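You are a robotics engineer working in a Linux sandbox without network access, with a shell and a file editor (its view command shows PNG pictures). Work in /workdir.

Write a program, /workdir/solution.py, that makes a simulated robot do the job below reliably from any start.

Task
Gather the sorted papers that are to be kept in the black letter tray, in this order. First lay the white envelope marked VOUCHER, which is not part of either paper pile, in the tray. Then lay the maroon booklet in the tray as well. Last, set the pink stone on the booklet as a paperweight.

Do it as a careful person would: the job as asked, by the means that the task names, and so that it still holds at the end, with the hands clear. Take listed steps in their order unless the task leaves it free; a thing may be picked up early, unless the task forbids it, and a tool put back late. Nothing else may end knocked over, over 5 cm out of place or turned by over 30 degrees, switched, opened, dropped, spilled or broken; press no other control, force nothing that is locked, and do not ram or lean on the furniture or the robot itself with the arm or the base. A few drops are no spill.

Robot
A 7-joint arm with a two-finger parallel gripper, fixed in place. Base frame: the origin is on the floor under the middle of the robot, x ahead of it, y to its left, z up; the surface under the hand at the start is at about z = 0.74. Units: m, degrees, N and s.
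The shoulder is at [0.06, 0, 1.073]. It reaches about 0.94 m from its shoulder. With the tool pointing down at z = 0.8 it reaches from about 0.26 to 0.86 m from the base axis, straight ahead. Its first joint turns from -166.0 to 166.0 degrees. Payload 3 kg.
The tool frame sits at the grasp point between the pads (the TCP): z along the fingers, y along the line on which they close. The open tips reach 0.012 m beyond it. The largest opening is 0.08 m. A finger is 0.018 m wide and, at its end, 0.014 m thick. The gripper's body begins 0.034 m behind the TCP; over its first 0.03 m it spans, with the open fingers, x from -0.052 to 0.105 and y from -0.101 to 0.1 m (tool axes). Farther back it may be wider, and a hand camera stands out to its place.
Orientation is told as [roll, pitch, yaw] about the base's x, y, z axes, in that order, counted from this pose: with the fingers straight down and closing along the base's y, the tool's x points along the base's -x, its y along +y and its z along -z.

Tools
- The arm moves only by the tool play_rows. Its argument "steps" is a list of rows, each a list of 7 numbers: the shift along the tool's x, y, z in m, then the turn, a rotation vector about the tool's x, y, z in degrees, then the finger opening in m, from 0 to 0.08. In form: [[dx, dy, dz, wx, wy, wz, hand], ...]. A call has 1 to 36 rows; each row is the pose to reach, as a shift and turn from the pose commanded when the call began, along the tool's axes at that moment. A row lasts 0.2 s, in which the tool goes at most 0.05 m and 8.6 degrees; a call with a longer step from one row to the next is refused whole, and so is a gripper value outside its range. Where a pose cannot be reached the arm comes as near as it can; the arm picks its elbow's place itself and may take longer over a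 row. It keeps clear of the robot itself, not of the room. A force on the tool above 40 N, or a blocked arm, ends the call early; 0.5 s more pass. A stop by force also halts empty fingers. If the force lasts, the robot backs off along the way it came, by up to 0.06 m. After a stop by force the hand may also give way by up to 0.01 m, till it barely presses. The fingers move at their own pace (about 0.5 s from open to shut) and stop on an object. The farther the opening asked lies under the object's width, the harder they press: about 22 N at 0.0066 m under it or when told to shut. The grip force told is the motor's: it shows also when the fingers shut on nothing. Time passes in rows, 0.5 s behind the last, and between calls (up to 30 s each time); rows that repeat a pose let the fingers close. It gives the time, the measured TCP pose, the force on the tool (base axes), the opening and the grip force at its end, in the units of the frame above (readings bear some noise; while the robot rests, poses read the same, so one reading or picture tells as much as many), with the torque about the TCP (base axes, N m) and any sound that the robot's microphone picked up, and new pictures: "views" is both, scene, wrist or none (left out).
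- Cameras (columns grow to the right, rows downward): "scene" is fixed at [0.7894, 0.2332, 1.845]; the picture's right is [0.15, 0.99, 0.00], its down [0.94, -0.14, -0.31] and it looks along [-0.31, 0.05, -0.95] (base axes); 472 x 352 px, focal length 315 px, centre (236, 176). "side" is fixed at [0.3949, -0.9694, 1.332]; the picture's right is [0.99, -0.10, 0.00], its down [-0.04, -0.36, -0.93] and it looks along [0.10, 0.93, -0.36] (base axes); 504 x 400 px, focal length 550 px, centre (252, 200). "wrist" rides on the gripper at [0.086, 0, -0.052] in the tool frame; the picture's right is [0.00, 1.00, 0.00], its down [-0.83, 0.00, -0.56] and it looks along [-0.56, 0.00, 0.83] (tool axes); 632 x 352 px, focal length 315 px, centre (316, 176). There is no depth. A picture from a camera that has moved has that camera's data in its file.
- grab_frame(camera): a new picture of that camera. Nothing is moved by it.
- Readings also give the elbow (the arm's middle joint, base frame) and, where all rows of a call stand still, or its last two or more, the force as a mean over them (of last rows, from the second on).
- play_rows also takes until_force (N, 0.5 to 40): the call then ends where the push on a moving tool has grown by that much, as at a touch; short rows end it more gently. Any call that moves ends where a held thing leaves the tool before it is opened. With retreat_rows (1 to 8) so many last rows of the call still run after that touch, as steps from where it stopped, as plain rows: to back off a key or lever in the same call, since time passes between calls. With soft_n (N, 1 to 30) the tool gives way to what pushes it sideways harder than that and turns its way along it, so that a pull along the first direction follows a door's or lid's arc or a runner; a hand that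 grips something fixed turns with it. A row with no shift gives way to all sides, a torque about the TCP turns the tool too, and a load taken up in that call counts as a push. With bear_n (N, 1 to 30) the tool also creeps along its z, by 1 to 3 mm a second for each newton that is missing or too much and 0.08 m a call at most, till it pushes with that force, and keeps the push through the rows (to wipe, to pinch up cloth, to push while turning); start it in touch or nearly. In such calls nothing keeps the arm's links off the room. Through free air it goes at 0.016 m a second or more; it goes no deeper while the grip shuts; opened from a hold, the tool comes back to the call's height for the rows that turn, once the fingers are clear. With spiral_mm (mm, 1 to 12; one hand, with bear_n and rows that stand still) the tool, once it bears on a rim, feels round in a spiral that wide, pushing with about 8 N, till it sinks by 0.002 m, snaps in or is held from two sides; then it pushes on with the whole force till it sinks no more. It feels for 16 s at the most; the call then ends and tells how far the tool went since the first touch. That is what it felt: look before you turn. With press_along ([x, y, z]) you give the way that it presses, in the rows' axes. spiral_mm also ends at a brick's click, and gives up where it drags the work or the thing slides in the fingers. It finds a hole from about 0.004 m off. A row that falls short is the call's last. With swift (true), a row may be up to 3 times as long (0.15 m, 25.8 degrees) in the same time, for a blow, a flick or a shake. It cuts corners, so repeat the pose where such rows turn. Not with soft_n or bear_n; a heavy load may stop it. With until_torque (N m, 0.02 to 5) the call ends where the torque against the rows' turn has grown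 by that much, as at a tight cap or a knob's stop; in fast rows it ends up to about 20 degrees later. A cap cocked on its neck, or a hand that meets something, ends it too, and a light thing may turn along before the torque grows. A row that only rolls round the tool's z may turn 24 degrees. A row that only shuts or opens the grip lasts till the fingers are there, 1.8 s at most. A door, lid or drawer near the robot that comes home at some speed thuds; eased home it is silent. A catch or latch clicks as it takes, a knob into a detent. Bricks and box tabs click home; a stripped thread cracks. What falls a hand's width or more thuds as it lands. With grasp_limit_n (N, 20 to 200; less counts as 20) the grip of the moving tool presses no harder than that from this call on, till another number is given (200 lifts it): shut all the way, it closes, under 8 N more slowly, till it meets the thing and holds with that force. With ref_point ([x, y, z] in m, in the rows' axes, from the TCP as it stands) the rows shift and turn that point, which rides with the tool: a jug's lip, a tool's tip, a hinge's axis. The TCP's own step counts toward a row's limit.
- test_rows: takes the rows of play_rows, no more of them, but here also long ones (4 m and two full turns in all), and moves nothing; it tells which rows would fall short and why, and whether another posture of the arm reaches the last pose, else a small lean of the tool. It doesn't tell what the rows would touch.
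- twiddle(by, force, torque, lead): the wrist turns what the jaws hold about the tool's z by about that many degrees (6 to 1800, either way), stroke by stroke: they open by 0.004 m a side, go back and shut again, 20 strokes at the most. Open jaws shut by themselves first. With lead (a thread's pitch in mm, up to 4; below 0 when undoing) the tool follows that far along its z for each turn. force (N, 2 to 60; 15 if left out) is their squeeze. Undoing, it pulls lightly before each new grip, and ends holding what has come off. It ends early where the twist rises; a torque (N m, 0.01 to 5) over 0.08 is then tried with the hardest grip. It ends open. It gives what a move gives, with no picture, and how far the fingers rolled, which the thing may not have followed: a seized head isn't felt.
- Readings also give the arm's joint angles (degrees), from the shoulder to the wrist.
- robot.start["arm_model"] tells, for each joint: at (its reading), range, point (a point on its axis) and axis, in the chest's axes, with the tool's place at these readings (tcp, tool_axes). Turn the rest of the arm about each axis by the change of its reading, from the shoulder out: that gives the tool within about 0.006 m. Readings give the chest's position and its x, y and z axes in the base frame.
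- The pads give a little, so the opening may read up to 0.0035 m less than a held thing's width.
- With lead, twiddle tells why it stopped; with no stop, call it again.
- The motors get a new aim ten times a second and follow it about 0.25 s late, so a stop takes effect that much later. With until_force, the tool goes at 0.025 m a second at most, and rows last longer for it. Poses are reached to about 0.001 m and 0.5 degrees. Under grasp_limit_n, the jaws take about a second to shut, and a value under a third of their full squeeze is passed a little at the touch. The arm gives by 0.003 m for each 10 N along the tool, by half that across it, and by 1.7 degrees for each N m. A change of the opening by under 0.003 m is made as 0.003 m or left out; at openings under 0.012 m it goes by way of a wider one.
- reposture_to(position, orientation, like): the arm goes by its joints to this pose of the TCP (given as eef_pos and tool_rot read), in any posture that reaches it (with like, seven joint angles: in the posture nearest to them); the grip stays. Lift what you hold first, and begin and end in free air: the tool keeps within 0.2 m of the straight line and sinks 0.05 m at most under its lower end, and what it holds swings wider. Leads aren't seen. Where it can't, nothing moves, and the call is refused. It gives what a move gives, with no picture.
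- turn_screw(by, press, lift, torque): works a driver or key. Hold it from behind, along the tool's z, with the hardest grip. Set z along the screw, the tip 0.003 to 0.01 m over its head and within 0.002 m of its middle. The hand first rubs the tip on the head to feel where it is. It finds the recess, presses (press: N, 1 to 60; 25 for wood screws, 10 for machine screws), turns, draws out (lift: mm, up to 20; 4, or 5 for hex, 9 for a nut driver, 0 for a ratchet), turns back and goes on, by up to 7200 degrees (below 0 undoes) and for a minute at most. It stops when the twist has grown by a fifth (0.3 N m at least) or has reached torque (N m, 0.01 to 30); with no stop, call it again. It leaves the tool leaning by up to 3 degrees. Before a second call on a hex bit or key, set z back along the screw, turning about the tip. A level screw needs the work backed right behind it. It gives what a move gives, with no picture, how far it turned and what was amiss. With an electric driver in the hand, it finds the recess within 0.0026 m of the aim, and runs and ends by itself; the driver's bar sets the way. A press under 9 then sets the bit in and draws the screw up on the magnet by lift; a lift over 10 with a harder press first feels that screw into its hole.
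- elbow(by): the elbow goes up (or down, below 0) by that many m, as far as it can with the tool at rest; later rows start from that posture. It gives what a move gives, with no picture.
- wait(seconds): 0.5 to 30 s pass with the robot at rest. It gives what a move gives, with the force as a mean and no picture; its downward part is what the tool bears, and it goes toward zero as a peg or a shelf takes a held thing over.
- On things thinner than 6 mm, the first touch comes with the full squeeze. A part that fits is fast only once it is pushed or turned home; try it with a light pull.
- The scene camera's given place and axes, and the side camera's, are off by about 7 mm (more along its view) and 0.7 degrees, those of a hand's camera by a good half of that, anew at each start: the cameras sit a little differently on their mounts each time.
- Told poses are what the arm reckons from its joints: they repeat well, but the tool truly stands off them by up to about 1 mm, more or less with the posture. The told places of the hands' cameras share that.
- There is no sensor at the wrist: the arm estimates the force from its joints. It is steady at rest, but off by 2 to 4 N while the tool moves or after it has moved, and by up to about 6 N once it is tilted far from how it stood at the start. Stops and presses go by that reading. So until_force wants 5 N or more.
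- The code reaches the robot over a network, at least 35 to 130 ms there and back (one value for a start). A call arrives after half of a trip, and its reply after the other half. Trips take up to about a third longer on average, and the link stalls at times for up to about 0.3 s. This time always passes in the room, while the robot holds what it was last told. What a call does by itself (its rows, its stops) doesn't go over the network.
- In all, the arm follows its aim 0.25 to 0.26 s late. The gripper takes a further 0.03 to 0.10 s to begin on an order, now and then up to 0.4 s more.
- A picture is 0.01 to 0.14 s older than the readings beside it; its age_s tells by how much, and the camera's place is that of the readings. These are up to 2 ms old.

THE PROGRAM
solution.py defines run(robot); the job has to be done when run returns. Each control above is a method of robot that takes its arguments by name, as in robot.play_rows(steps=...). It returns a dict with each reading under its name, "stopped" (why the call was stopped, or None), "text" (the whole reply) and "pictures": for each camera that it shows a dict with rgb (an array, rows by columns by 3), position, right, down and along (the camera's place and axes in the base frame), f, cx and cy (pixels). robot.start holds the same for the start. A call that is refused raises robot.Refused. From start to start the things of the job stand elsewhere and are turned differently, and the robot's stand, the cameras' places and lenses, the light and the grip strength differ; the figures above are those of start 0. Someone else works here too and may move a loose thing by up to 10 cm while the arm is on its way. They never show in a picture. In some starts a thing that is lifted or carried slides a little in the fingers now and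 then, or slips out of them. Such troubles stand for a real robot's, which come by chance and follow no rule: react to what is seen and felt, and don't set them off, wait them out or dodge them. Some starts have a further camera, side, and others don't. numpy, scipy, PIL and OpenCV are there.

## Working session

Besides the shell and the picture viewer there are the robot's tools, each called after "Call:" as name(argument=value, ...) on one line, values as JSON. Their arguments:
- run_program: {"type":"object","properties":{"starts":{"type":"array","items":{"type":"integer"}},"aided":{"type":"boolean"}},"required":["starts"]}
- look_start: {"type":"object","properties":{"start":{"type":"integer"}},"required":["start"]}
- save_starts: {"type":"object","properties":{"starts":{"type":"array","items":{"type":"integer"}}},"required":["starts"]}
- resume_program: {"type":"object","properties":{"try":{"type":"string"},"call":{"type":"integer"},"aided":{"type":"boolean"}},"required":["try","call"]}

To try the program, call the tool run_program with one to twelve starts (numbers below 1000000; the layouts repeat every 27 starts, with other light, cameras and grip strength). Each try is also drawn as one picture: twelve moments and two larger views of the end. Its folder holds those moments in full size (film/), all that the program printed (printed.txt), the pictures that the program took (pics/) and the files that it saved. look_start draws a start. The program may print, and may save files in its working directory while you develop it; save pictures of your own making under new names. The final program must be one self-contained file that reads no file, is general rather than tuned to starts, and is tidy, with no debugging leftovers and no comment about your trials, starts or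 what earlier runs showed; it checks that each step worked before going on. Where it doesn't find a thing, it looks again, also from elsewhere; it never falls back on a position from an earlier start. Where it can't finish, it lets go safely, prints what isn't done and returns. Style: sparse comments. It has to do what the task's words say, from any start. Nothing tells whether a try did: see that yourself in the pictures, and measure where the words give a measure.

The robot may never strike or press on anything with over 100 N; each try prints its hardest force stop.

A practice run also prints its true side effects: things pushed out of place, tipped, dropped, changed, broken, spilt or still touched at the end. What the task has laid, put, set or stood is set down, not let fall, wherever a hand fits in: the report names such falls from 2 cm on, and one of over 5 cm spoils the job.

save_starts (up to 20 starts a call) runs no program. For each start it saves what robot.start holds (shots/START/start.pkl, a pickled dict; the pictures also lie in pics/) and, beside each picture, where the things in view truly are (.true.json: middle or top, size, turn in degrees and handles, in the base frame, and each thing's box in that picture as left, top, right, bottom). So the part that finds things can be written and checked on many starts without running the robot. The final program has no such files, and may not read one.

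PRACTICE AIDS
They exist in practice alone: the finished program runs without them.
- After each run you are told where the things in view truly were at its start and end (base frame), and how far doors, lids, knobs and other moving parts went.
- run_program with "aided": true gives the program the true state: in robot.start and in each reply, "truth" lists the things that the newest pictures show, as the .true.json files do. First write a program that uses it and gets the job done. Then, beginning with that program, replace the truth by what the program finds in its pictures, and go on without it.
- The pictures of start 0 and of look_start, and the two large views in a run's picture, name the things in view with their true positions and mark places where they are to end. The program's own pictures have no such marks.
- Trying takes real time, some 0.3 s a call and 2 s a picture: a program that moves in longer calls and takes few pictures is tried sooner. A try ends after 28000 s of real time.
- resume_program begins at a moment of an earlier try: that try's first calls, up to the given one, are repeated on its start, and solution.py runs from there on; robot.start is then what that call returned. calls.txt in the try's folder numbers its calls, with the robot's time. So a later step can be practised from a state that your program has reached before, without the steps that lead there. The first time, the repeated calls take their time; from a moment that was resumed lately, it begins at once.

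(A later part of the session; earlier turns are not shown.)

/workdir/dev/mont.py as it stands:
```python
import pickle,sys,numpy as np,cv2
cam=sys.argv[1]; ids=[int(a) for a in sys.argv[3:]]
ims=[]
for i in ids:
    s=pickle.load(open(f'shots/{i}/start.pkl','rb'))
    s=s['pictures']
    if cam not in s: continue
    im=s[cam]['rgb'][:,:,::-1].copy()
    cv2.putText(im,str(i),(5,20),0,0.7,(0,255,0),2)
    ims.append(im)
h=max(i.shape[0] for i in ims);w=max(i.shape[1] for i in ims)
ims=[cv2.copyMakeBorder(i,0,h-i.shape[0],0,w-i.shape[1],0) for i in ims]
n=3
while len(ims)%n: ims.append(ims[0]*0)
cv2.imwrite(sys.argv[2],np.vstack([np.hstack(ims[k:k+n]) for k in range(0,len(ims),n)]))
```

View /workdir/dev/m2.png

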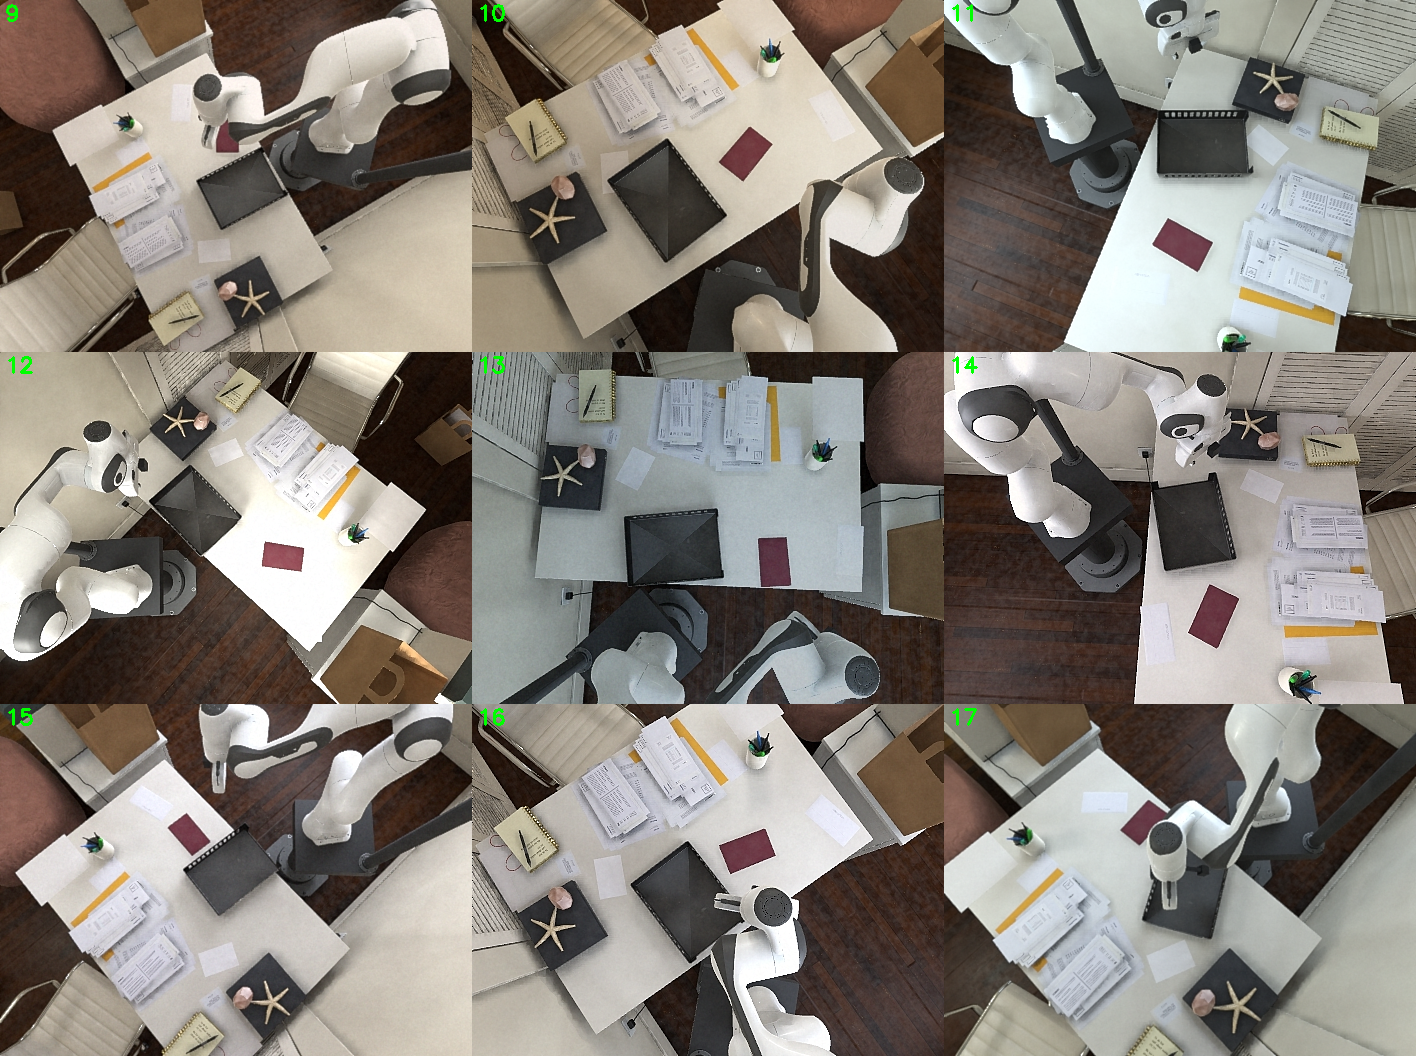

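View /workdir/dev/m3.png

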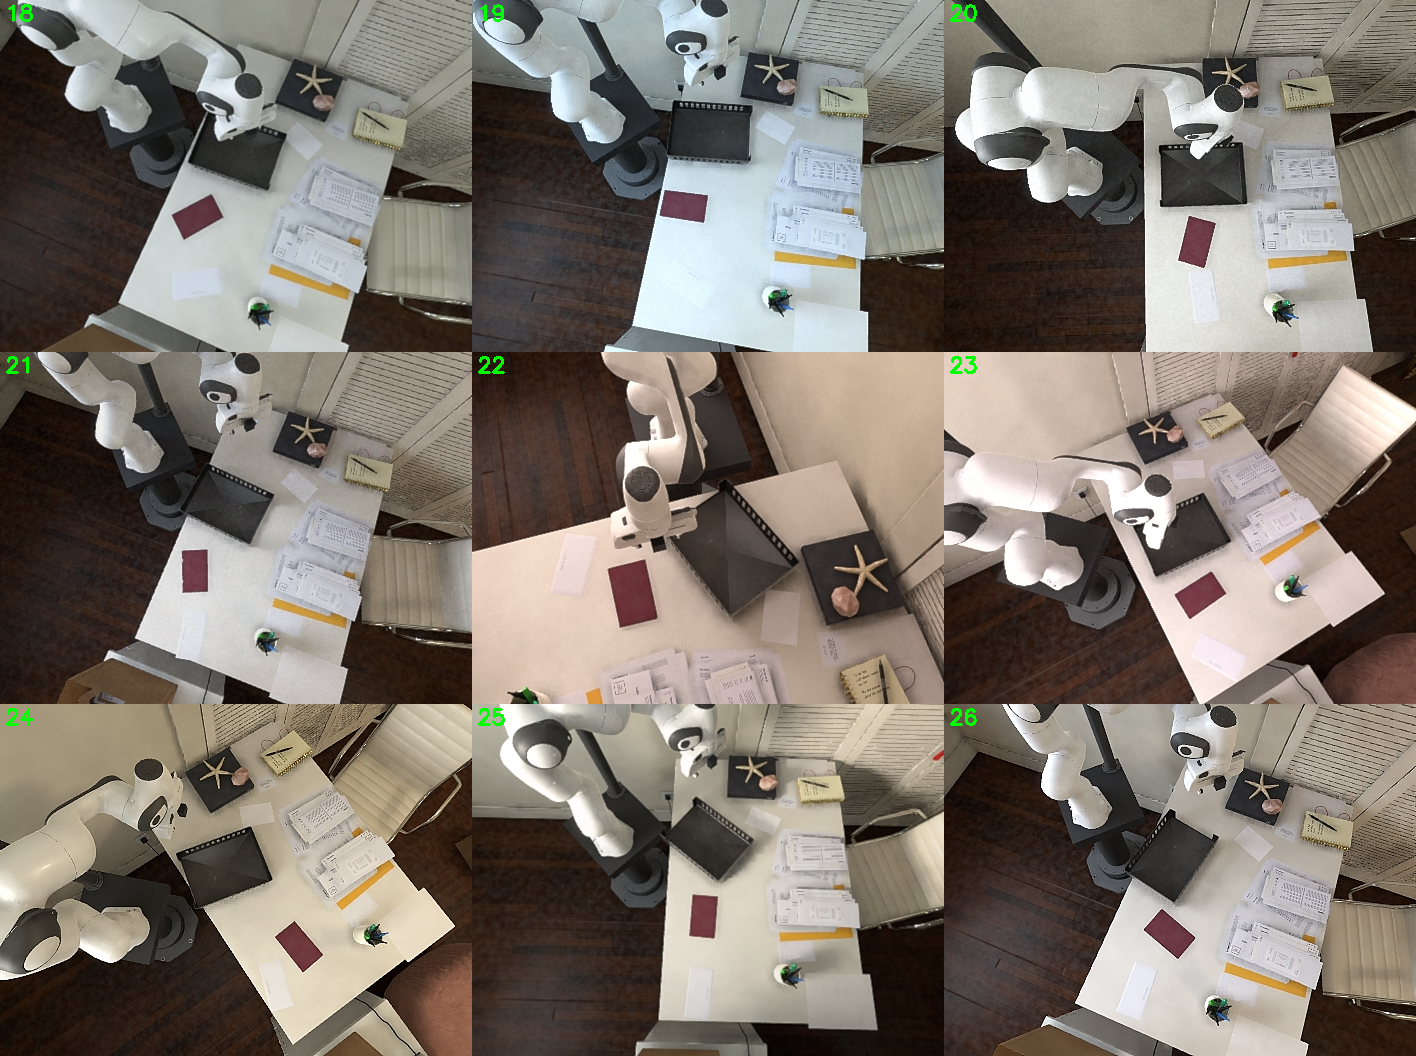

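```bash
cd /workdir; python3 dev/mont.py wrist dev/m1.png 1 2 3 7 9 12 13 15 16; python3 dev/mont.py side dev/m2.png 1 3 4 10 12 22
```

```text
(no output)
```

View /workdir/dev/m1.png

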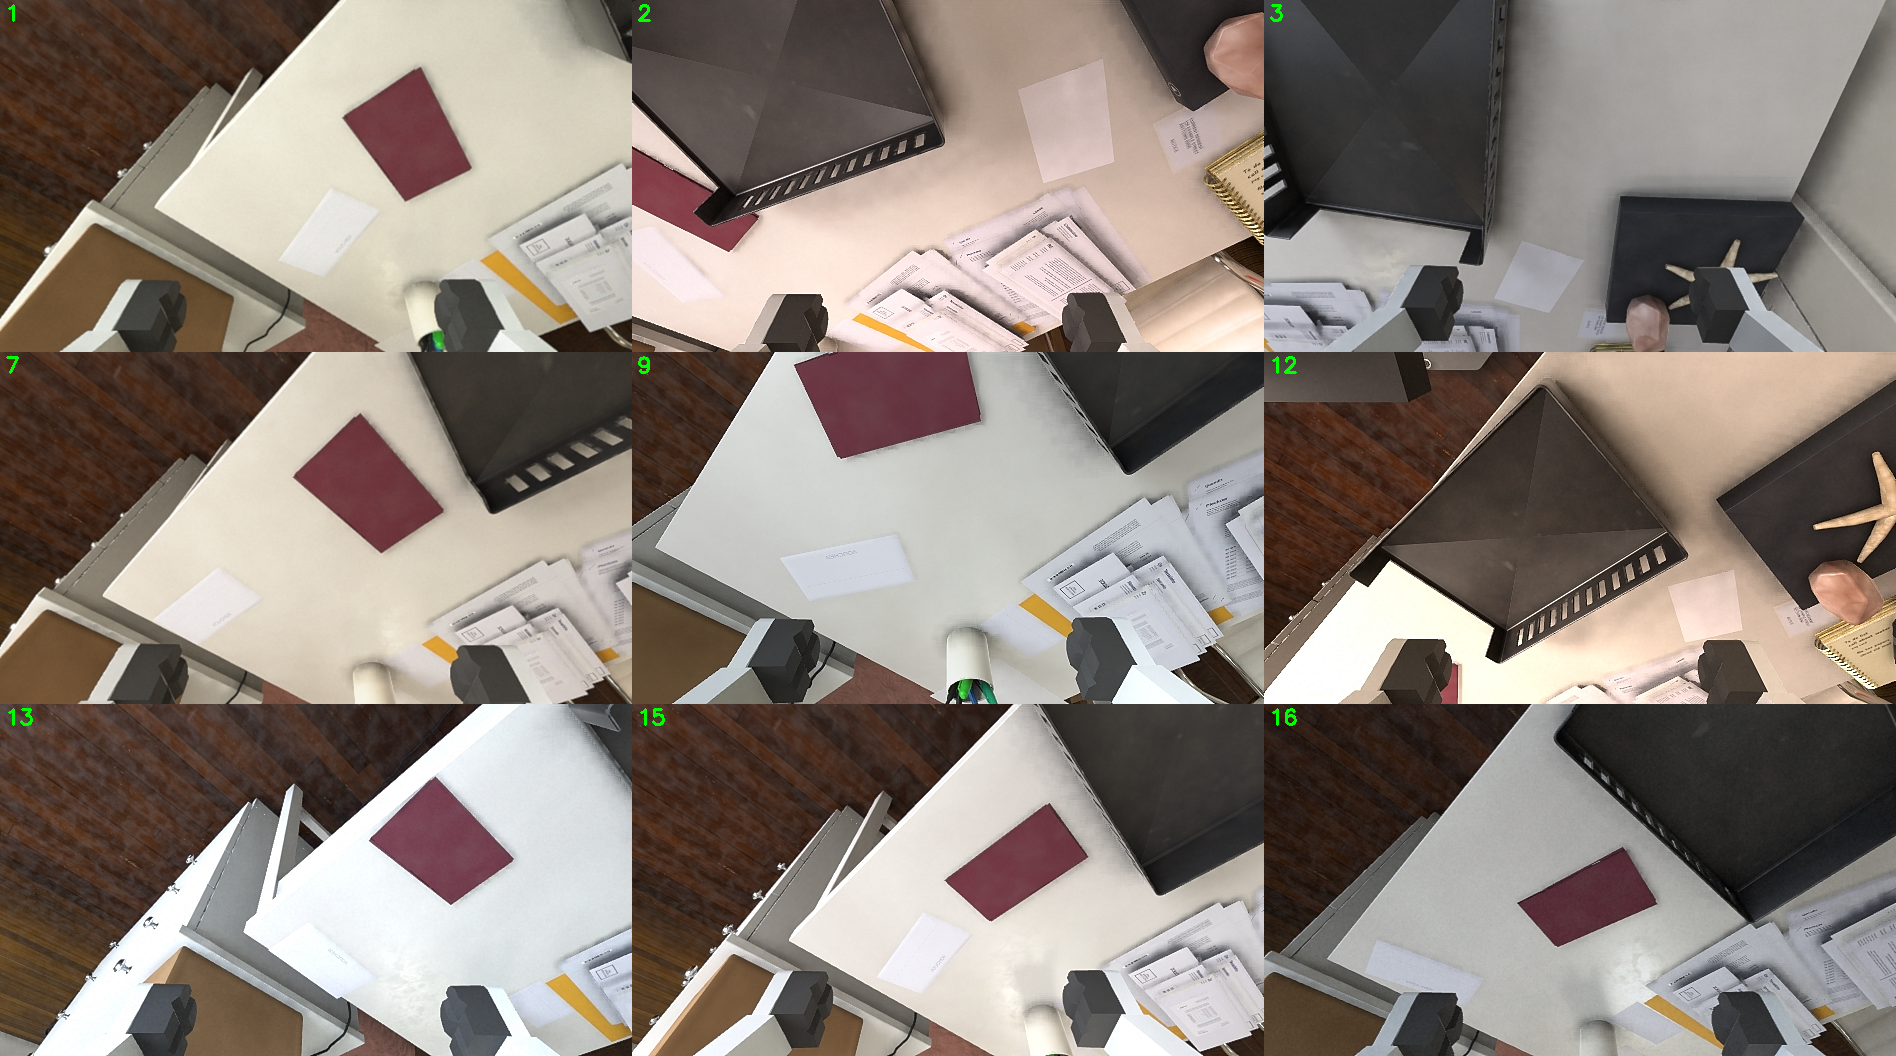

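View /workdir/dev/m2.png

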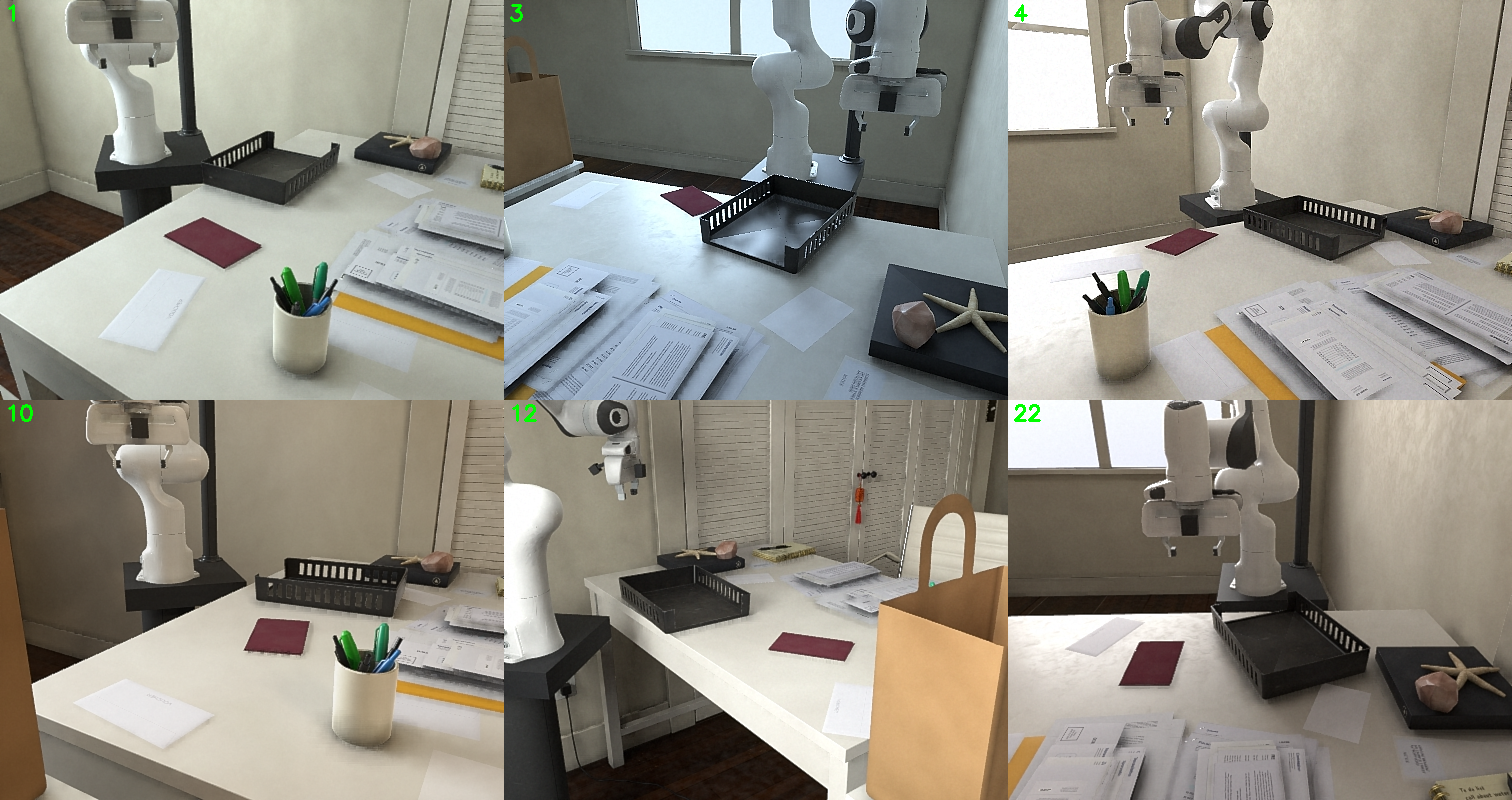

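```bash
cd /workdir; cat > dev/common.py <<'E'
import pickle,json,glob,numpy as np,cv2,os
def load(i): return pickle.load(open(f'/workdir/shots/{i}/start.pkl','rb'))
def truth(i):
    th={}
    for f in glob.glob(f'/workdir/shots/{i}/pics/*.true.json'):
        for t in json.load(open(f))['things']:
            if 'centre' in t: th[t['name']]=t
    return th
def proj(p,P):
    d=np.asarray(P,float)-np.asarray(p['position'])
    z=d@np.asarray(p['along'])
    return np.stack([p['cx']+p['f']*(d@np.asarray(p['right']))/z,p['cy']+p['f']*(d@np.asarray(p['down']))/z],-1)
def rect(p,yaw,u0,u1,v0,v1,res,z=0.74):
    u=np.array([np.cos(np.radians(yaw)),np.sin(np.radians(yaw)),0]);v=np.array([-u[1],u[0],0])
    U,V=np.meshgrid(np.arange(u0,u1,res),np.arange(v1,v0,-res))
    P=U[...,None]*u+V[...,None]*v+[0,0,z]
    q=proj(p,P).astype(np.float32)-0.5
    return cv2.remap(p['rgb'],q[...,0],q[...,1],cv2.INTER_LINEAR)
E
cat > dev/r1.py <<'E'
from common import *
ims=[]
for i in [1,13,22,3]:
    s=load(i);t=truth(i);yaw=t['rose quartz stone']['yaw']-5
    im=rect(s['pictures']['scene'],yaw,-0.7,1.2,-0.2,1.3,0.0025)[:,:,::-1].copy()
    for u in np.arange(-0.6,1.2,0.2):
        x=int((u+0.7)/0.0025);cv2.line(im,(x,0),(x,600),(0,200,0),1);cv2.putText(im,f'{u:.1f}',(x,12),0,0.4,(0,0,255))
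    for v in np.arange(0,1.3,0.2):
        y=int((1.3-v)/0.0025);cv2.line(im,(0,y),(760,y),(0,200,0),1);cv2.putText(im,f'{v:.1f}',(0,y),0,0.4,(0,0,255))
    ims.append(im)
cv2.imwrite('m1.png',np.vstack([np.hstack(ims[:2]),np.hstack(ims[2:])]))
for i in range(27):
    t=truth(i);st=t['rose quartz stone'];yaw=st['yaw']-5
    u=np.array([np.cos(np.radians(yaw)),np.sin(np.radians(yaw)),0]);v=np.array([-u[1],u[0],0])
    o=f'{i:2d} yaw {yaw} '
    for n in ['rose quartz stone','letter tray','maroon booklet','voucher envelope']:
        if n in t: o+=f"| {n[:4]} {t[n]['centre']@u:6.3f} {t[n]['centre']@v:6.3f} {(t[n]['yaw']-yaw+180)%360-180:5.0f}"
    print(o)
E
cd dev; python3 r1.py
```

```text
 0 yaw -45.0 | rose -0.357  0.749     5| lett -0.066  0.536     3| maro  0.328  0.554   -62| vouc  0.536  0.512   -72
 1 yaw -45.0 | rose -0.357  0.798     5| maro  0.325  0.538   171| vouc  0.538  0.588  -164
 2 yaw -45.0 | rose -0.307  0.748     5| lett  0.074  0.421    66| maro  0.348  0.420     0| vouc  0.524  0.453    58
 3 yaw -90.0 | rose -0.407  0.749     5| lett -0.094  0.426   169| maro  0.195  0.365  -120| vouc  0.506  0.440   -87
 4 yaw -90.0 | rose -0.307  0.698     5| maro  0.305  0.310   -63| vouc  0.534  0.367   171
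 5 yaw -45.0 | rose -0.307  0.748     5| lett -0.015  0.487  -173| maro  0.378  0.408   -94| vouc  0.571  0.375    98
 6 yaw -45.0 | rose -0.307  0.799     5| lett  0.003  0.479   176| maro  0.332  0.415   123| vouc  0.621  0.512    19
 7 yaw -45.0 | rose -0.357  0.798     5| lett -0.046  0.506    80| maro  0.239  0.511   179| vouc  0.591  0.486   177
 8 yaw -45.0 | rose -0.307  0.748     5| lett -0.065  0.458  -177| maro  0.308  0.473   124| vouc  0.528  0.461   -50
 9 yaw -45.0 | rose -0.357  0.798     5| lett  0.004  0.523    -2| maro  0.268  0.455    61| vouc  0.521  0.575   -31
10 yaw -45.0 | rose -0.307  0.748     5| maro  0.301  0.540   109| vouc  0.660  0.497   -97
11 yaw -45.0 | rose -0.307  0.799     5| lett -0.045  0.551  -160| maro  0.327  0.598   -10| vouc  0.501  0.507   -79
12 yaw -45.0 | rose -0.257  0.798     5| lett  0.014  0.467    86| maro  0.445  0.576   123| vouc  0.709  0.449   -51
13 yaw -45.0 | rose -0.257  0.748     5| maro  0.461  0.387  -175| vouc  0.748  0.444   -92
14 yaw -45.0 | rose -0.307  0.799     5| lett  0.040  0.501   -78| maro  0.368  0.590    66| vouc  0.434  0.400  -169
15 yaw -45.0 | rose -0.257  0.798     5| lett  0.153  0.477    -4| maro  0.417  0.505   -93| vouc  0.655  0.535  -166
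16 yaw -45.0 | rose -0.307  0.748     5| lett  0.052  0.487     3| maro  0.332  0.521    76| vouc  0.659  0.434   103
17 yaw -45.0 | rose -0.307  0.748     5| lett  0.001  0.490  -152| maro  0.324  0.406  -175| vouc  0.512  0.457  -137
18 yaw -45.0 | rose -0.308  0.798     5| lett  0.019  0.538  -178| maro  0.330  0.487  -129| vouc  0.567  0.588   119
19 yaw -45.0 | rose -0.257  0.798     5| lett  0.002  0.501  -175| maro  0.326  0.445     1| vouc  0.615  0.518  -114
20 yaw -45.0 | rose -0.307  0.748     5| lett  0.050  0.530     0| maro  0.315  0.501    73| vouc  0.522  0.519  -175
21 yaw -45.0 | rose -0.257  0.798     5| lett  0.129  0.498   174| maro  0.453  0.468   113| vouc  0.700  0.554    12
22 yaw -90.0 | rose -0.307  0.698     5| lett -0.048  0.444    21| maro  0.252  0.495   179| vouc  0.401  0.363    66
23 yaw -45.0 | rose -0.307  0.748     5| lett  0.151  0.531    -3| maro  0.404  0.483  -176| vouc  0.635  0.430    35
24 yaw -45.0 | rose -0.257  0.798     5| lett  0.046  0.510   -13| maro  0.497  0.586   -86| vouc  0.570  0.416   -19
25 yaw -45.0 | rose -0.257  0.748     5| lett  0.032  0.460   -39| maro  0.378  0.455    87| vouc  0.688  0.445   175
26 yaw -45.0 | rose -0.257  0.798     5| lett  0.112  0.470  -102| maro  0.419  0.577   161| vouc  0.663  0.544  -178
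```

View /workdir/dev/m1.png

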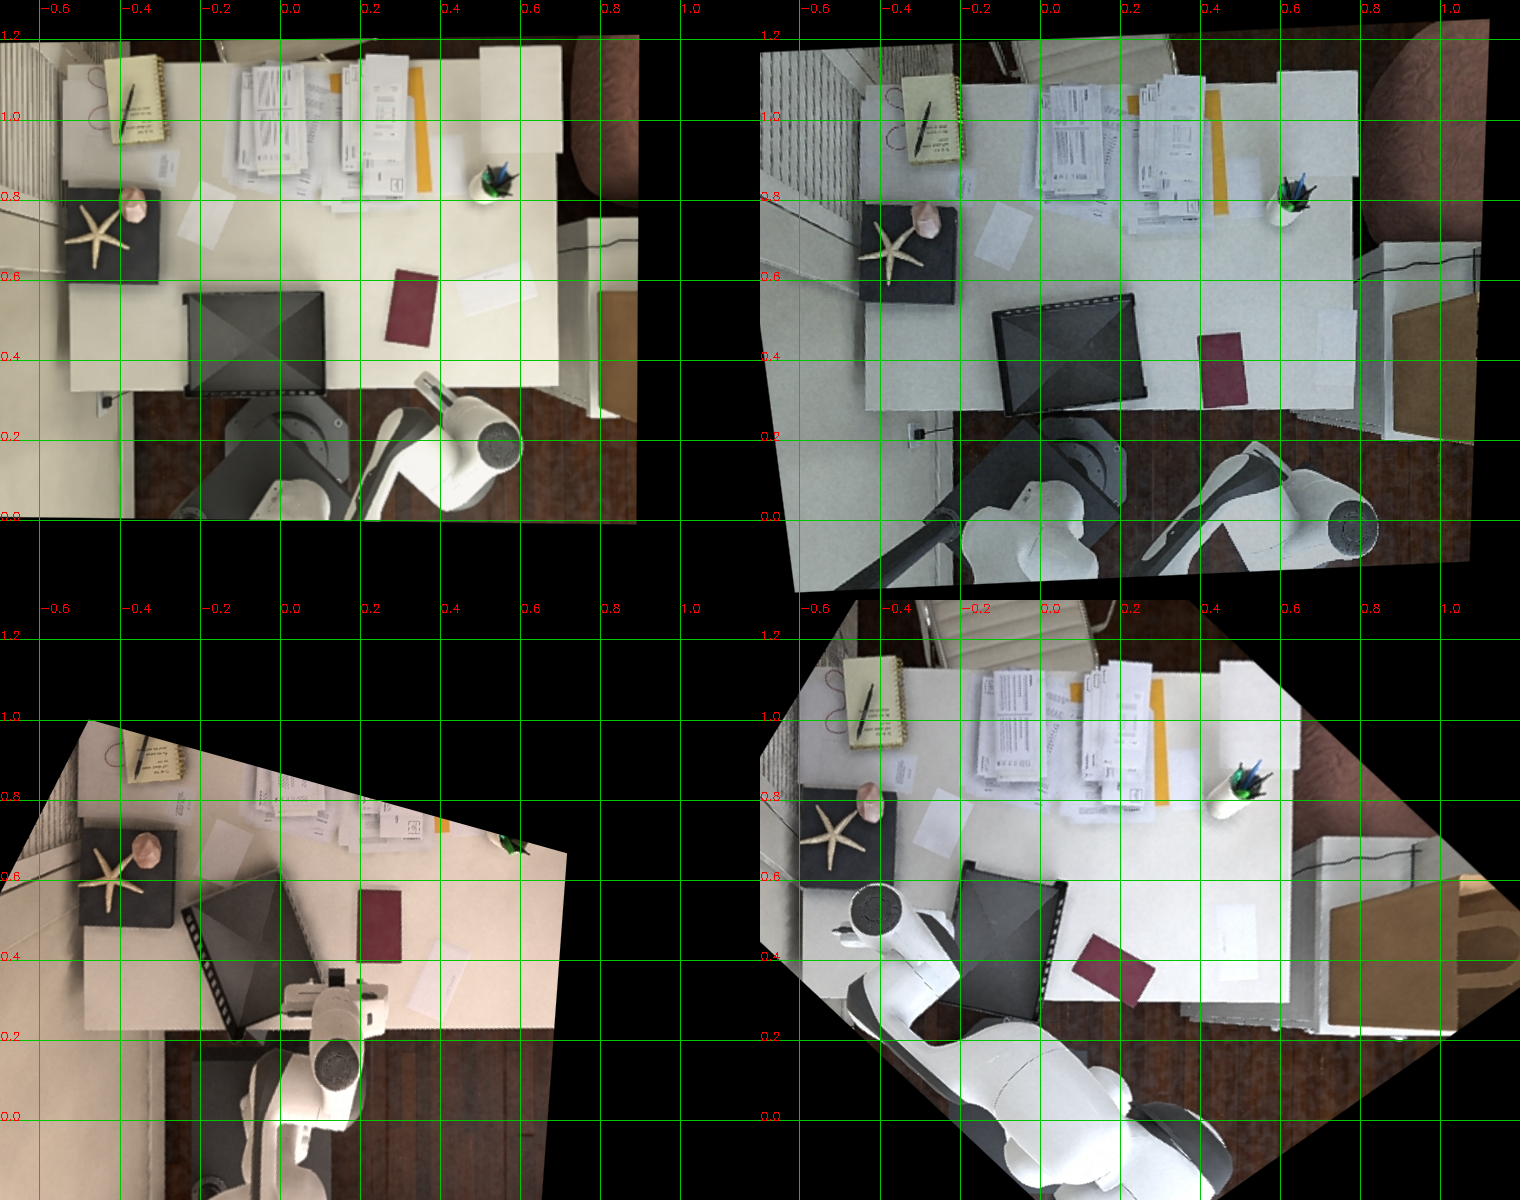

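```bash
cd /workdir; cat > dev/core.py <<'E'
import numpy as np
import cv2
from scipy.spatial.transform import Rotation as Rot

DOWN = np.diag([-1.0, 1.0, -1.0])
UP = np.array([0.0, 0.0, 1.0])


def unit(deg):
    return np.array([np.cos(np.radians(deg)), np.sin(np.radians(deg))])


def heading(v):
    return float(np.degrees(np.arctan2(v[1], v[0])))


def wrap(deg, period=360.0):
    return (deg + period / 2) % period - period / 2


def xyz(xy, z):
    return np.array([xy[0], xy[1], z], float)


def turn(axis, deg):
    return Rot.from_euler(axis, deg, degrees=True).as_matrix()


def hand(yaw, lean=0.0, roll=0.0):
    """Tool axes: lean tips the fingers toward the yaw heading, roll toward its left."""
    return turn('z', yaw) @ turn('y', -lean) @ turn('x', roll) @ DOWN


def rotvec(R):
    return Rot.from_matrix(R).as_rotvec(degrees=True)


class Kinematics:
    def __init__(self, start):
        m = start['arm_model']
        self.at = np.array(m['at'])
        self.lo, self.hi = np.array(m['range']).T
        chest = np.array(start['chest axes']).T
        origin = np.array(start['chest position'])
        self.points = np.array(m['point']) @ chest.T + origin
        axes = np.array(m['axis']) @ chest.T
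        self.axes = axes / np.linalg.norm(axes, axis=1)[:, None]
        self.tcp = chest @ m['tcp'] + origin
        self.R = Rot.from_matrix(chest @ np.array(m['tool_axes']).T).as_matrix()
        self.shoulder = self.points[0]

    def forward(self, q):
        R, t = np.eye(3), np.zeros(3)
        points, axes = np.zeros((7, 3)), np.zeros((7, 3))
        for i, a in enumerate(np.radians(q - self.at)):
            points[i], axes[i] = R @ self.points[i] + t, R @ self.axes[i]
            R = R @ cv2.Rodrigues(self.axes[i] * a)[0]
            t = points[i] - R @ self.points[i]
        return R @ self.tcp + t, R @ self.R, points, axes

    def solve(self, p, R, q, steps=60):
        q = np.array(q, float)
        for _ in range(steps):
            tcp, Rq, points, axes = self.forward(q)
            e = np.r_[p - tcp, 0.3 * cv2.Rodrigues(R @ Rq.T)[0].ravel()]
            J = np.vstack([np.cross(axes, tcp - points).T, 0.3 * axes.T])
            Jp = J.T @ np.linalg.inv(J @ J.T + 2e-4 * np.eye(6))
            pull = 0.3 * np.radians(np.clip(q, self.lo + 30, self.hi - 30) - q)
            pull[2] -= 0.1 * np.radians(q[2])
            size = np.linalg.norm(e)
            if size < 5e-4:
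                return q
            dq = Jp @ (e * min(1, 0.1 / size)) + (np.eye(7) - Jp @ J) @ pull * min(1, size / 0.01)
            q = np.clip(q + np.degrees(dq), self.lo + 3, self.hi - 3)
        return None
E
cat > dev/ik1.py <<'E'
from common import *
from core import *
np.set_printoptions(precision=0,suppress=True,linewidth=150)
s=load(0);K=Kinematics(s)
for yaw,ve in [(-45,0.34),(-45,0.29),(-90,0.24)]:
  u=unit(yaw);v=unit(yaw+90)
  for u0 in [0.3,0.4,0.5,0.65]:
    for side in [1,-1]:
        # start tool-down above the edge then roll to level
        p=xyz(u*u0+v*(ve-0.06),0.95)
        hy=yaw if side==1 else yaw+180
        q=np.array([heading(p),0,0,120,0,60,wrap(heading(p)-hy+45)-45])
        q=K.solve(p,hand(hy),q)
        q0=q
        for a in np.linspace(0,1,10):
            if q is None: break
            q=K.solve(p-[0,0,0.21*a],hand(hy,0,side*90*a),q)
        print(yaw,ve,u0,side,q0,q, None if q is None else K.forward(q)[2][4]*100)
E
cd dev; python3 ik1.py
```

```text
-45 0.34 0.3 1 [ -2. -23.  -0. 163.  -0.  40.  43.] [  4.  58. -30. 147. 115. 122. -97.] [ 27. -17.  83.]
-45 0.34 0.3 -1 [  -2.  -23.   -0.  163.   -0.   40. -137.] None None
-45 0.34 0.4 1 [-11.  -9.  -1. 149.  -0.  40.  34.] [-32.  50.  -7. 133.  98.  96. -92.] [ 34. -23.  83.]
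-45 0.34 0.4 -1 [ -11.   -9.   -1.  149.   -0.   40. -146.] None None
-45 0.34 0.5 1 [-17.   4.  -1. 133.   0.  43.  27.] [-48.  54.   7. 117.  90.  84. -81.] [ 40. -29.  83.]
-45 0.34 0.5 -1 [ -17.    4.   -1.  133.    0.   43. -153.] None None
-45 0.34 0.65 1 [-23.  25.  -1. 102.   0.  53.  21.] [-62.  70.  24.  87.  73.  73. -62.] [ 48. -38.  82.]
-45 0.34 0.65 -1 [ -23.   25.   -1.  102.    0.   53. -159.] None None
-45 0.29 0.3 1 [ -8. -30.  -1. 168.  -1.  42.  36.] None None
-45 0.29 0.3 -1 [  -8.  -30.   -1.  168.   -1.   42. -144.] None None
-45 0.29 0.4 1 [-16. -13.  -1. 154.  -0.  40.  28.] [-36.  51. -11. 133.  92.  98. -92.] [ 30. -27.  83.]
-45 0.29 0.4 -1 [ -16.  -13.   -1.  154.   -0.   40. -152.] None None
-45 0.29 0.5 1 [-22.   1.  -1. 137.   0.  42.  22.] [-52.  54.   4. 117.  85.  87. -81.] [ 36. -33.  83.]
-45 0.29 0.5 -1 [ -22.    1.   -1.  137.    0.   42. -158.] None None
-45 0.29 0.65 1 [-27.  22.  -1. 106.   0.  51.  17.] [-64.  69.  22.  88.  71.  77. -61.] [ 45. -41.  82.]
-45 0.29 0.65 -1 [ -27.   22.   -1.  106.    0.   51. -163.] None None
-90 0.24 0.3 1 [-64. -29.  -4. 167.  -3.  42.  24.] None None
-90 0.24 0.3 -1 [ -64.  -29.   -4.  167.   -3.   42. -156.] None None
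-90 0.24 0.4 1 [-70. -11.  -4. 151.  -1.  40.  18.] [-95.  52.  -7. 125.  81.  96. -87.] [ -3. -40.  83.]
-90 0.24 0.4 -1 [ -70.  -11.   -4.  151.   -1.   40. -162.] None None
-90 0.24 0.5 1 [-74.   4.  -3. 133.   0.  43.  13.] [-107.   57.    7.  109.   76.   88.  -75.] [ -3. -48.  82.]
-90 0.24 0.5 -1 [ -74.    4.   -3.  133.    0.   43. -167.] None None
-90 0.24 0.65 1 [-78.  27.  -2. 100.   1.  54.  10.] [-113.   75.   22.   74.   64.   82.  -54.] [ -3. -60.  81.]
-90 0.24 0.65 -1 [ -78.   27.   -2.  100.    1.   54. -170.] None None
```

```bash
cd /workdir; cat > dev/arm.py <<'E'


class Arm:
    def __init__(self, robot):
        self.robot = robot
        self.kin = Kinematics(robot.start)
        self.grip = 0.08
        self.take(robot.start)

    def take(self, reply):
        self.reply = reply
        self.p = np.array(reply['eef_pos'])
        self.R = turn('xyz', reply['tool_rot']) @ DOWN
        self.q = np.array(reply['joint angles'])
        self.force = np.array(reply['contact_force'])
        self.width = reply['gripper_width']
        return reply

    def rows(self, poses, grip, **options):
        steps = [[*(self.R.T @ (p - self.p)), *rotvec(self.R.T @ R), grip] for p, R in poses]
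        self.grip = grip
        r = self.take(self.robot.play_rows(steps=np.round(steps, 5).tolist(), **options))
        print('  t%.1f n%d' % (r['time'], len(steps)), r['eef_pos'], r['tool_rot'], 'F', r['contact_force'], 'w', r['gripper_width'], r['grasp_force'], 'q', np.round(self.q).astype(int).tolist(), r['stopped'] or '')
        return r

    def move(self, p, R=None, grip=None, step=0.04, spin=7.0, **options):
        R = self.R if R is None else R
        grip = self.grip if grip is None else grip
        p0, R0 = self.p, self.R
        w = rotvec(R0.T @ R)
        n = int(np.ceil(max(np.linalg.norm(p - p0) / step, np.linalg.norm(w) / spin, 1)))
        poses = [(p0 + (p - p0) * s, R0 @ Rot.from_rotvec(w * s, degrees=True).as_matrix()) for s in np.arange(1, n + 1) / n]
        for k in range(0, n, 36):
            r = self.rows(poses[k:k + 36], grip, **options)
            if r['stopped']:
                break
        return r
E
cat > dev/t1.py <<'E'


def run(robot):
    arm = Arm(robot)
    T = {}
    def upd(r):
        for t in r.get('truth', []):
            if 'centre' in t:
                T[t['name']] = t
    def show(n):
        r = robot.grab_frame(camera='scene'); upd(r)
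        t = T[n]; c = np.array(t['centre'])
        print(n, 'u %.4f v %.4f z %.4f' % (c[:2] @ u, c[:2] @ v - edge, c[2]), 'yaw', wrap(t['yaw'] - yaw), 'tilt', t['tilt'], t['foot_top_z'])
    upd(robot.start)
    st = T['rose quartz stone']; yaw = st['yaw'] - 5
    u, v = unit(yaw), unit(yaw + 90)
    edge = np.array(st['centre'][:2]) @ v - 0.46
    name = 'voucher envelope'
    c = np.array(T[name]['centre'][:2]); a = T[name]['yaw']
    a = yaw + wrap(a - yaw, 180)
    hy = yaw + 90 + (a - yaw)
    if hy - heading(c) > 110: hy -= 180
    r = arm.move(xyz(c, 0.90), hand(hy), 0.06, views='wrist'); print(r.keys()); print(r['text'])
    arm.move(xyz(c, 0.77), hand(hy))
    r = arm.move(xyz(c, 0.745), hand(hy), step=0.005, until_force=6, views='wrist'); print(r['text'])
    print(robot.wait(seconds=0.5)['contact_force'])
    show(name)
    g = u * 0.5 + v * (edge + 0.10)
    r = arm.move(xyz(g, arm.p[2]), hand(hy - (a - yaw)), step=0.015, spin=5, bear_n=8, views='wrist'); print(r['text'])
    show(name)
    g = u * 0.5 + v * (edge + 0.02)
    r = arm.move(xyz(g, arm.p[2]), step=0.01, spin=5, views='wrist')
    show(name)
    arm.move(arm.p + [0, 0, 0.12], views='wrist')
    show(name)
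    arm.move(xyz(u * 0.5 + v * (edge - 0.10), 0.92), hand(yaw))
    arm.move(xyz(u * 0.5 + v * (edge - 0.10), 0.85), hand(yaw, 0, 90))
    arm.move(xyz(u * 0.5 + v * (edge - 0.08), 0.741), hand(yaw, 0, 90), 0.04, views='both')
    robot.grab_frame(camera='side')
E
cat dev/core.py dev/arm.py dev/t1.py > solution.py
```

```text
(no output)
```

Call:
run_program(starts=[0], aided=true)

```text
start 0: the program ran to its end; ended at 22 s after 15 calls; force stops 0; side effects: none; picture: runs/003_start0/film.png
truly, at the start (base frame, m): voucher envelope middle [0.741, -0.017, 0.741], turned -117.0 degrees; letter tray top [0.332, 0.426, 0.744], turned -42.0 degrees; maroon booklet middle [0.624, 0.16, 0.742], turned -107.0 degrees; rose quartz stone middle [0.277, 0.782, 0.803], turned -40.0 degrees; letter tray middle [0.332, 0.426, 0.773], turned -42.0 degrees
truly, at the end (base frame, m): voucher envelope middle [0.614, -0.106, 0.741], turned -101.0 degrees; letter tray top [0.332, 0.426, 0.744], turned -42.0 degrees; maroon booklet middle [0.624, 0.16, 0.742], turned -107.0 degrees; rose quartz stone middle [0.277, 0.782, 0.803], turned -40.0 degrees; brown paper bag middle [0.888, -0.35, 0.885]
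chest axes: [[1.0, 0.0, 0.0], [0.0, 1.0, 0.0], [0.0, 0.0, 1.0]]
  t4.1 n4 [0.7417, -0.0175, 0.7696] [0.0, -0.1, -27.2] F [1.3, -0.8, -0.6] w 0.06 0.1 q [8, 48, -10, 93, 12, 39, 19] 
  t5.7 n5 [0.7407, -0.0172, 0.7539] [0.0, -0.1, -27.2] F [0.4, -0.9, -0.1] w 0.06 0.1 q [7, 50, -10, 93, 12, 38, 19] stopped in row 5: the force on the tool changed by as much as was asked; the commanded pose now lies on the row's line, as far along as the tool got
time: 5.7
eef_pos: [0.7407, -0.0172, 0.7539]
tool_rot: [0.0, -0.1, -27.2]
contact_force: [0.4, -0.9, -0.1]
torque: [0.18, 0.08, 0.11]
gripper_width: 0.06
grasp_force: 0.1
joint angles: [7.3, 50.1, -9.8, 92.8, 12.2, 38.0, 18.6]
elbow: [0.354, 0.0238, 1.2129]
joints allow a turn about the tool's z of: [120.0, -260.0]
chest position: [-0.0001, -0.0001, 1.073]
chest axes: [[1.0, 0.0, 0.0], [0.0, 1.0, 0.0], [0.0, 0.0, 1.0]]
stopped in row 5: the force on the tool changed by as much as was asked; the commanded pose now lies on the row's line, as far along as the tool got
[0.7, -0.9, -0.9]
voucher envelope u 0.5367 v 0.2238 z 0.7410 yaw -72.0 tilt 0 [0.74, 0.742]
  t10.4 n15 [0.6309, -0.0783, 0.7533] [-0.3, -0.2, 45.4] F [3.3, 0.4, 7.2] w 0.0603 0.9 q [-12, 37, 4, 119, -6, 24, -49] 
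time: 10.4
eef_pos: [0.6309, -0.0783, 0.7533]
tool_rot: [-0.3, -0.2, 45.4]
contact_force: [3.3, 0.4, 7.2]
torque: [-0.08, 0.09, 0.12]
gripper_width: 0.0603
grasp_force: 0.9
joint angles: [-12.4, 36.9, 4.1, 119.1, -6.0, 23.8, -49.1]
elbow: [0.3109, -0.0489, 1.2759]
joints allow a turn about the tool's z of: [210.0, -190.0]
chest position: [-0.0002, 0.0, 1.073]
chest axes: [[1.0, 0.0, 0.0001], [0.0, 1.0, -0.0001], [-0.0001, 0.0001, 1.0]]
voucher envelope u 0.5112 v 0.1432 z 0.7410 yaw -56.0 tilt 0 [0.74, 0.742]
  t12.9 n9 [0.5719, -0.1344, 0.753] [-0.7, -0.2, 45.6] F [4.3, 1.8, 7.6] w 0.0603 0.5 q [-19, 32, 4, 129, -7, 18, -55] 
voucher envelope u 0.5098 v 0.0711 z 0.7410 yaw -56.0 tilt 0 [0.74, 0.742]
  t14.2 n3 [0.57, -0.1361, 0.8685] [0.1, 0.1, 45.2] F [1.3, -0.7, -2.6] w 0.06 0.1 q [-22, 16, 7, 132, -3, 33, -58] 
voucher envelope u 0.5091 v 0.0704 z 0.7410 yaw -56.0 tilt 0 [0.74, 0.742]
  t17.4 n13 [0.4874, -0.22, 0.9208] [0.0, 0.1, -45.4] F [1.1, -0.2, -0.5] w 0.06 0.0 q [-21, 3, -7, 140, 0, 37, 18] 
  t20.8 n13 [0.4878, -0.2209, 0.8497] [90.0, -0.3, -44.9] F [1.1, -0.2, -1.4] w 0.06 0.1 q [-49, 36, -4, 128, 84, 94, -74] 
  t22.0 n3 [0.501, -0.2046, 0.741] [90.1, -0.1, -45.0] F [1.1, 0.8, -0.7] w 0.0399 0.0 q [-48, 54, -2, 117, 86, 92, -81]
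```

```bash
cd /workdir; ls runs/003_start0 runs/003_start0/pics; head -c 1500 runs/003_start0/printed.txt; cat runs/003_start0/calls.txt | cut -c1-150
```

```text
runs/003_start0:
calls.txt
film
film.png
pics
printed.txt
solution.py

runs/003_start0/pics:
000_scene.json
000_scene.png
000_side.json
000_side.png
000_wrist.json
000_wrist.png
001_wrist.json
001_wrist.png
003_wrist.json
003_wrist.png
006_scene.json
006_scene.png
007_wrist.json
007_wrist.png
008_scene.json
008_scene.png
009_wrist.json
009_wrist.png
010_scene.json
010_scene.png
011_wrist.json
011_wrist.png
012_scene.json
012_scene.png
016_scene.json
016_scene.png
016_wrist.json
016_wrist.png
017_side.json
017_side.png
  t2.8 n11 [0.741, -0.0167, 0.8997] [0.0, 0.1, -26.7] F [1.0, -1.3, -0.3] w 0.06 0.1 q [10, 35, -13, 96, 10, 51, 20] 
dict_keys(['stopped', 'text', 'time', 'eef_pos', 'tool_rot', 'contact_force', 'torque', 'gripper_width', 'grasp_force', 'joint angles', 'elbow', "joints allow a turn about the tool's z of", 'chest position', 'chest axes', 'truth', 'pictures'])
time: 2.8
eef_pos: [0.741, -0.0167, 0.8997]
tool_rot: [0.0, 0.1, -26.7]
contact_force: [1.0, -1.3, -0.3]
torque: [0.17, 0.08, 0.07]
gripper_width: 0.06
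grasp_force: 0.1
joint angles: [9.5, 34.8, -12.8, 95.5, 9.5, 50.8, 19.7]
elbow: [0.3061, 0.0231, 1.2871]
joints allow a turn about the tool's z of: [120.0, -260.0]
chest position: [-0.0002, -0.0001, 1.073]
chest axes: [[1.0, 0.0, 0.0], [0.0, 1.0, 0.0], [0.0, 0.0, 1.0]]
  t4.1 n4 [0.7417, -0.0175, 0.7696] [0.0, -0.1, -27.2] F [1.3, -0.8, -0.6] w 0.06 0.1 q [8, 48, -10, 93, 12, 39, 19] 
  t5.7 n5 [0.7407, -0.0172, 0.7539] [0.0, -0.1, -27.2] F [0.4, -0.9, -0.1] w 0.06 0.1 q [7, 50, -10, 93, 12, 38, 19] stopped in row 5: the force on the tool changed by as much as was asked; the commanded pose now lies on the row's line, as far along as the tool got
time: 5.7
eef_pos: [0.7407, -0.0172, 0.7539]
tool_rot: [0.0, -0.1, -27.2]
contact_force: [0.4, -0.9, -0.1]
torque: [0.18, 0.08, 0.11]
gripper_width: 0.06
grasp_force: 0.1
joint angles: [7.3, 50.1, -9.8, 92.8, 12.2, 38.0, 18.6]
elbow: [0.354, 0.0238, 1.2129]
joints allow a turn about the tool's z of: [120.0, -260.0]
chest position:1 2.8 s play_rows
2 4.1 s play_rows
3 5.7 s play_rows
4 6.8 s wait
5 6.9 s grab_frame
6 10.4 s play_rows
7 10.5 s grab_frame
8 12.9 s play_rows
9 13.0 s grab_frame
10 14.2 s play_rows
11 14.2 s grab_frame
12 17.4 s play_rows
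13 20.8 s play_rows
14 22.0 s play_rows
15 22.1 s grab_frame
```

View /workdir/runs/003_start0/film.png

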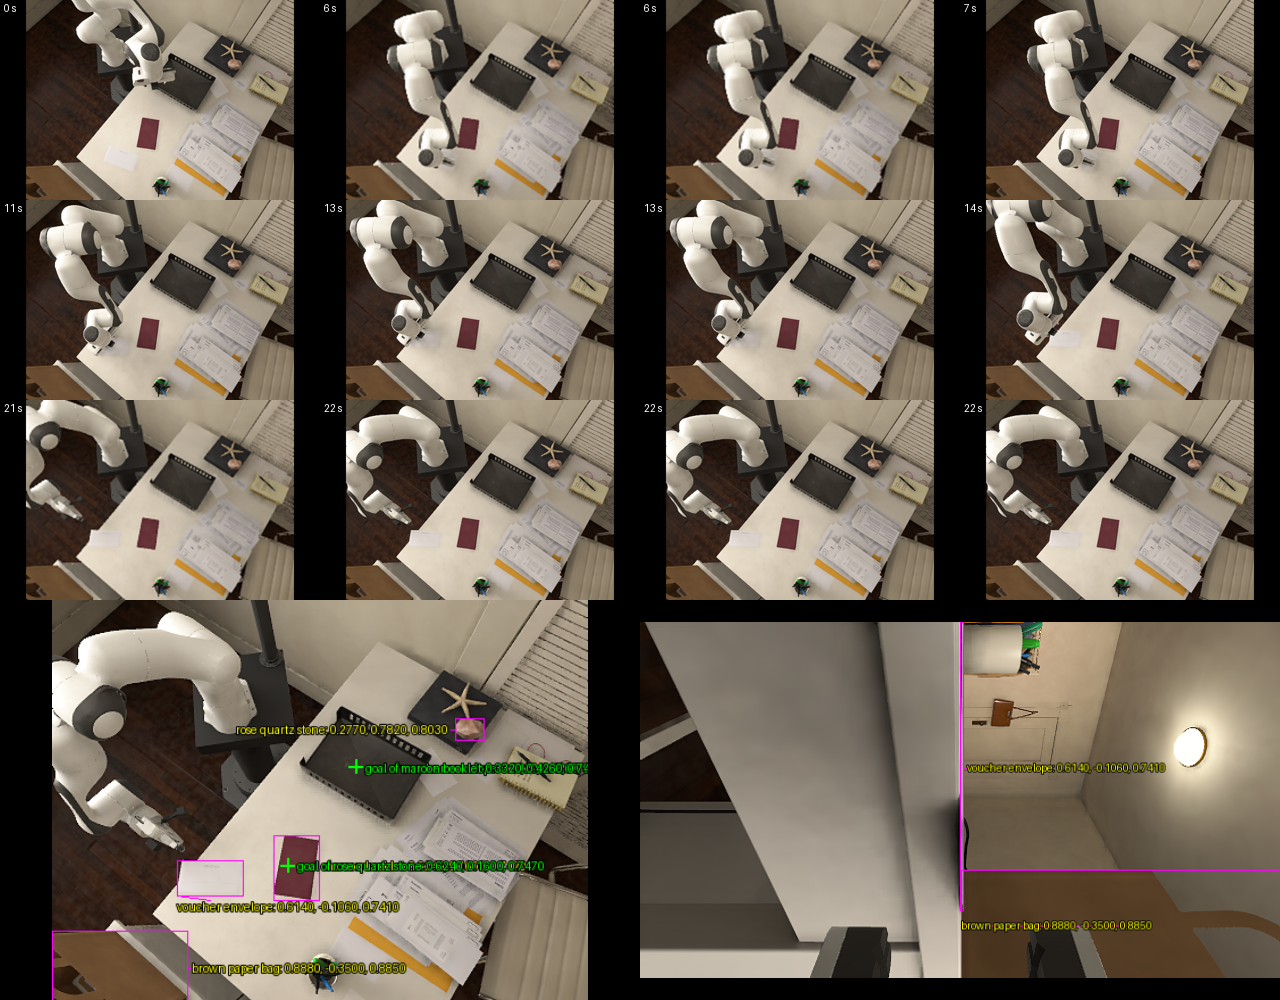

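```bash
cd /workdir; cat > dev/tile.py <<'E'
import sys,cv2,numpy as np
out=sys.argv[1];n=int(sys.argv[2]);sc=float(sys.argv[3])
ims=[]
for f in sys.argv[4:]:
    im=cv2.imread(f); im=cv2.resize(im,None,fx=sc,fy=sc,interpolation=cv2.INTER_AREA if sc<1 else cv2.INTER_CUBIC)
    cv2.putText(im,f.replace('runs/','').replace('/pics','').replace('.png','')[-28:],(3,14),0,0.45,(0,255,0),1); ims.append(im)
h=max(i.shape[0] for i in ims);w=max(i.shape[1] for i in ims)
ims=[cv2.copyMakeBorder(i,0,h-i.shape[0],0,w-i.shape[1],0) for i in ims]
while len(ims)%n: ims.append(ims[0]*0)
cv2.imwrite(out,np.vstack([np.hstack(ims[k:k+n]) for k in range(0,len(ims),n)]))
E
P=runs/003_start0/pics; python3 dev/tile.py dev/m1.png 2 1 $P/001_wrist.png $P/003_wrist.png $P/007_wrist.png $P/009_wrist.png $P/011_wrist.png $P/017_side.png
```

```text
(no output)
```

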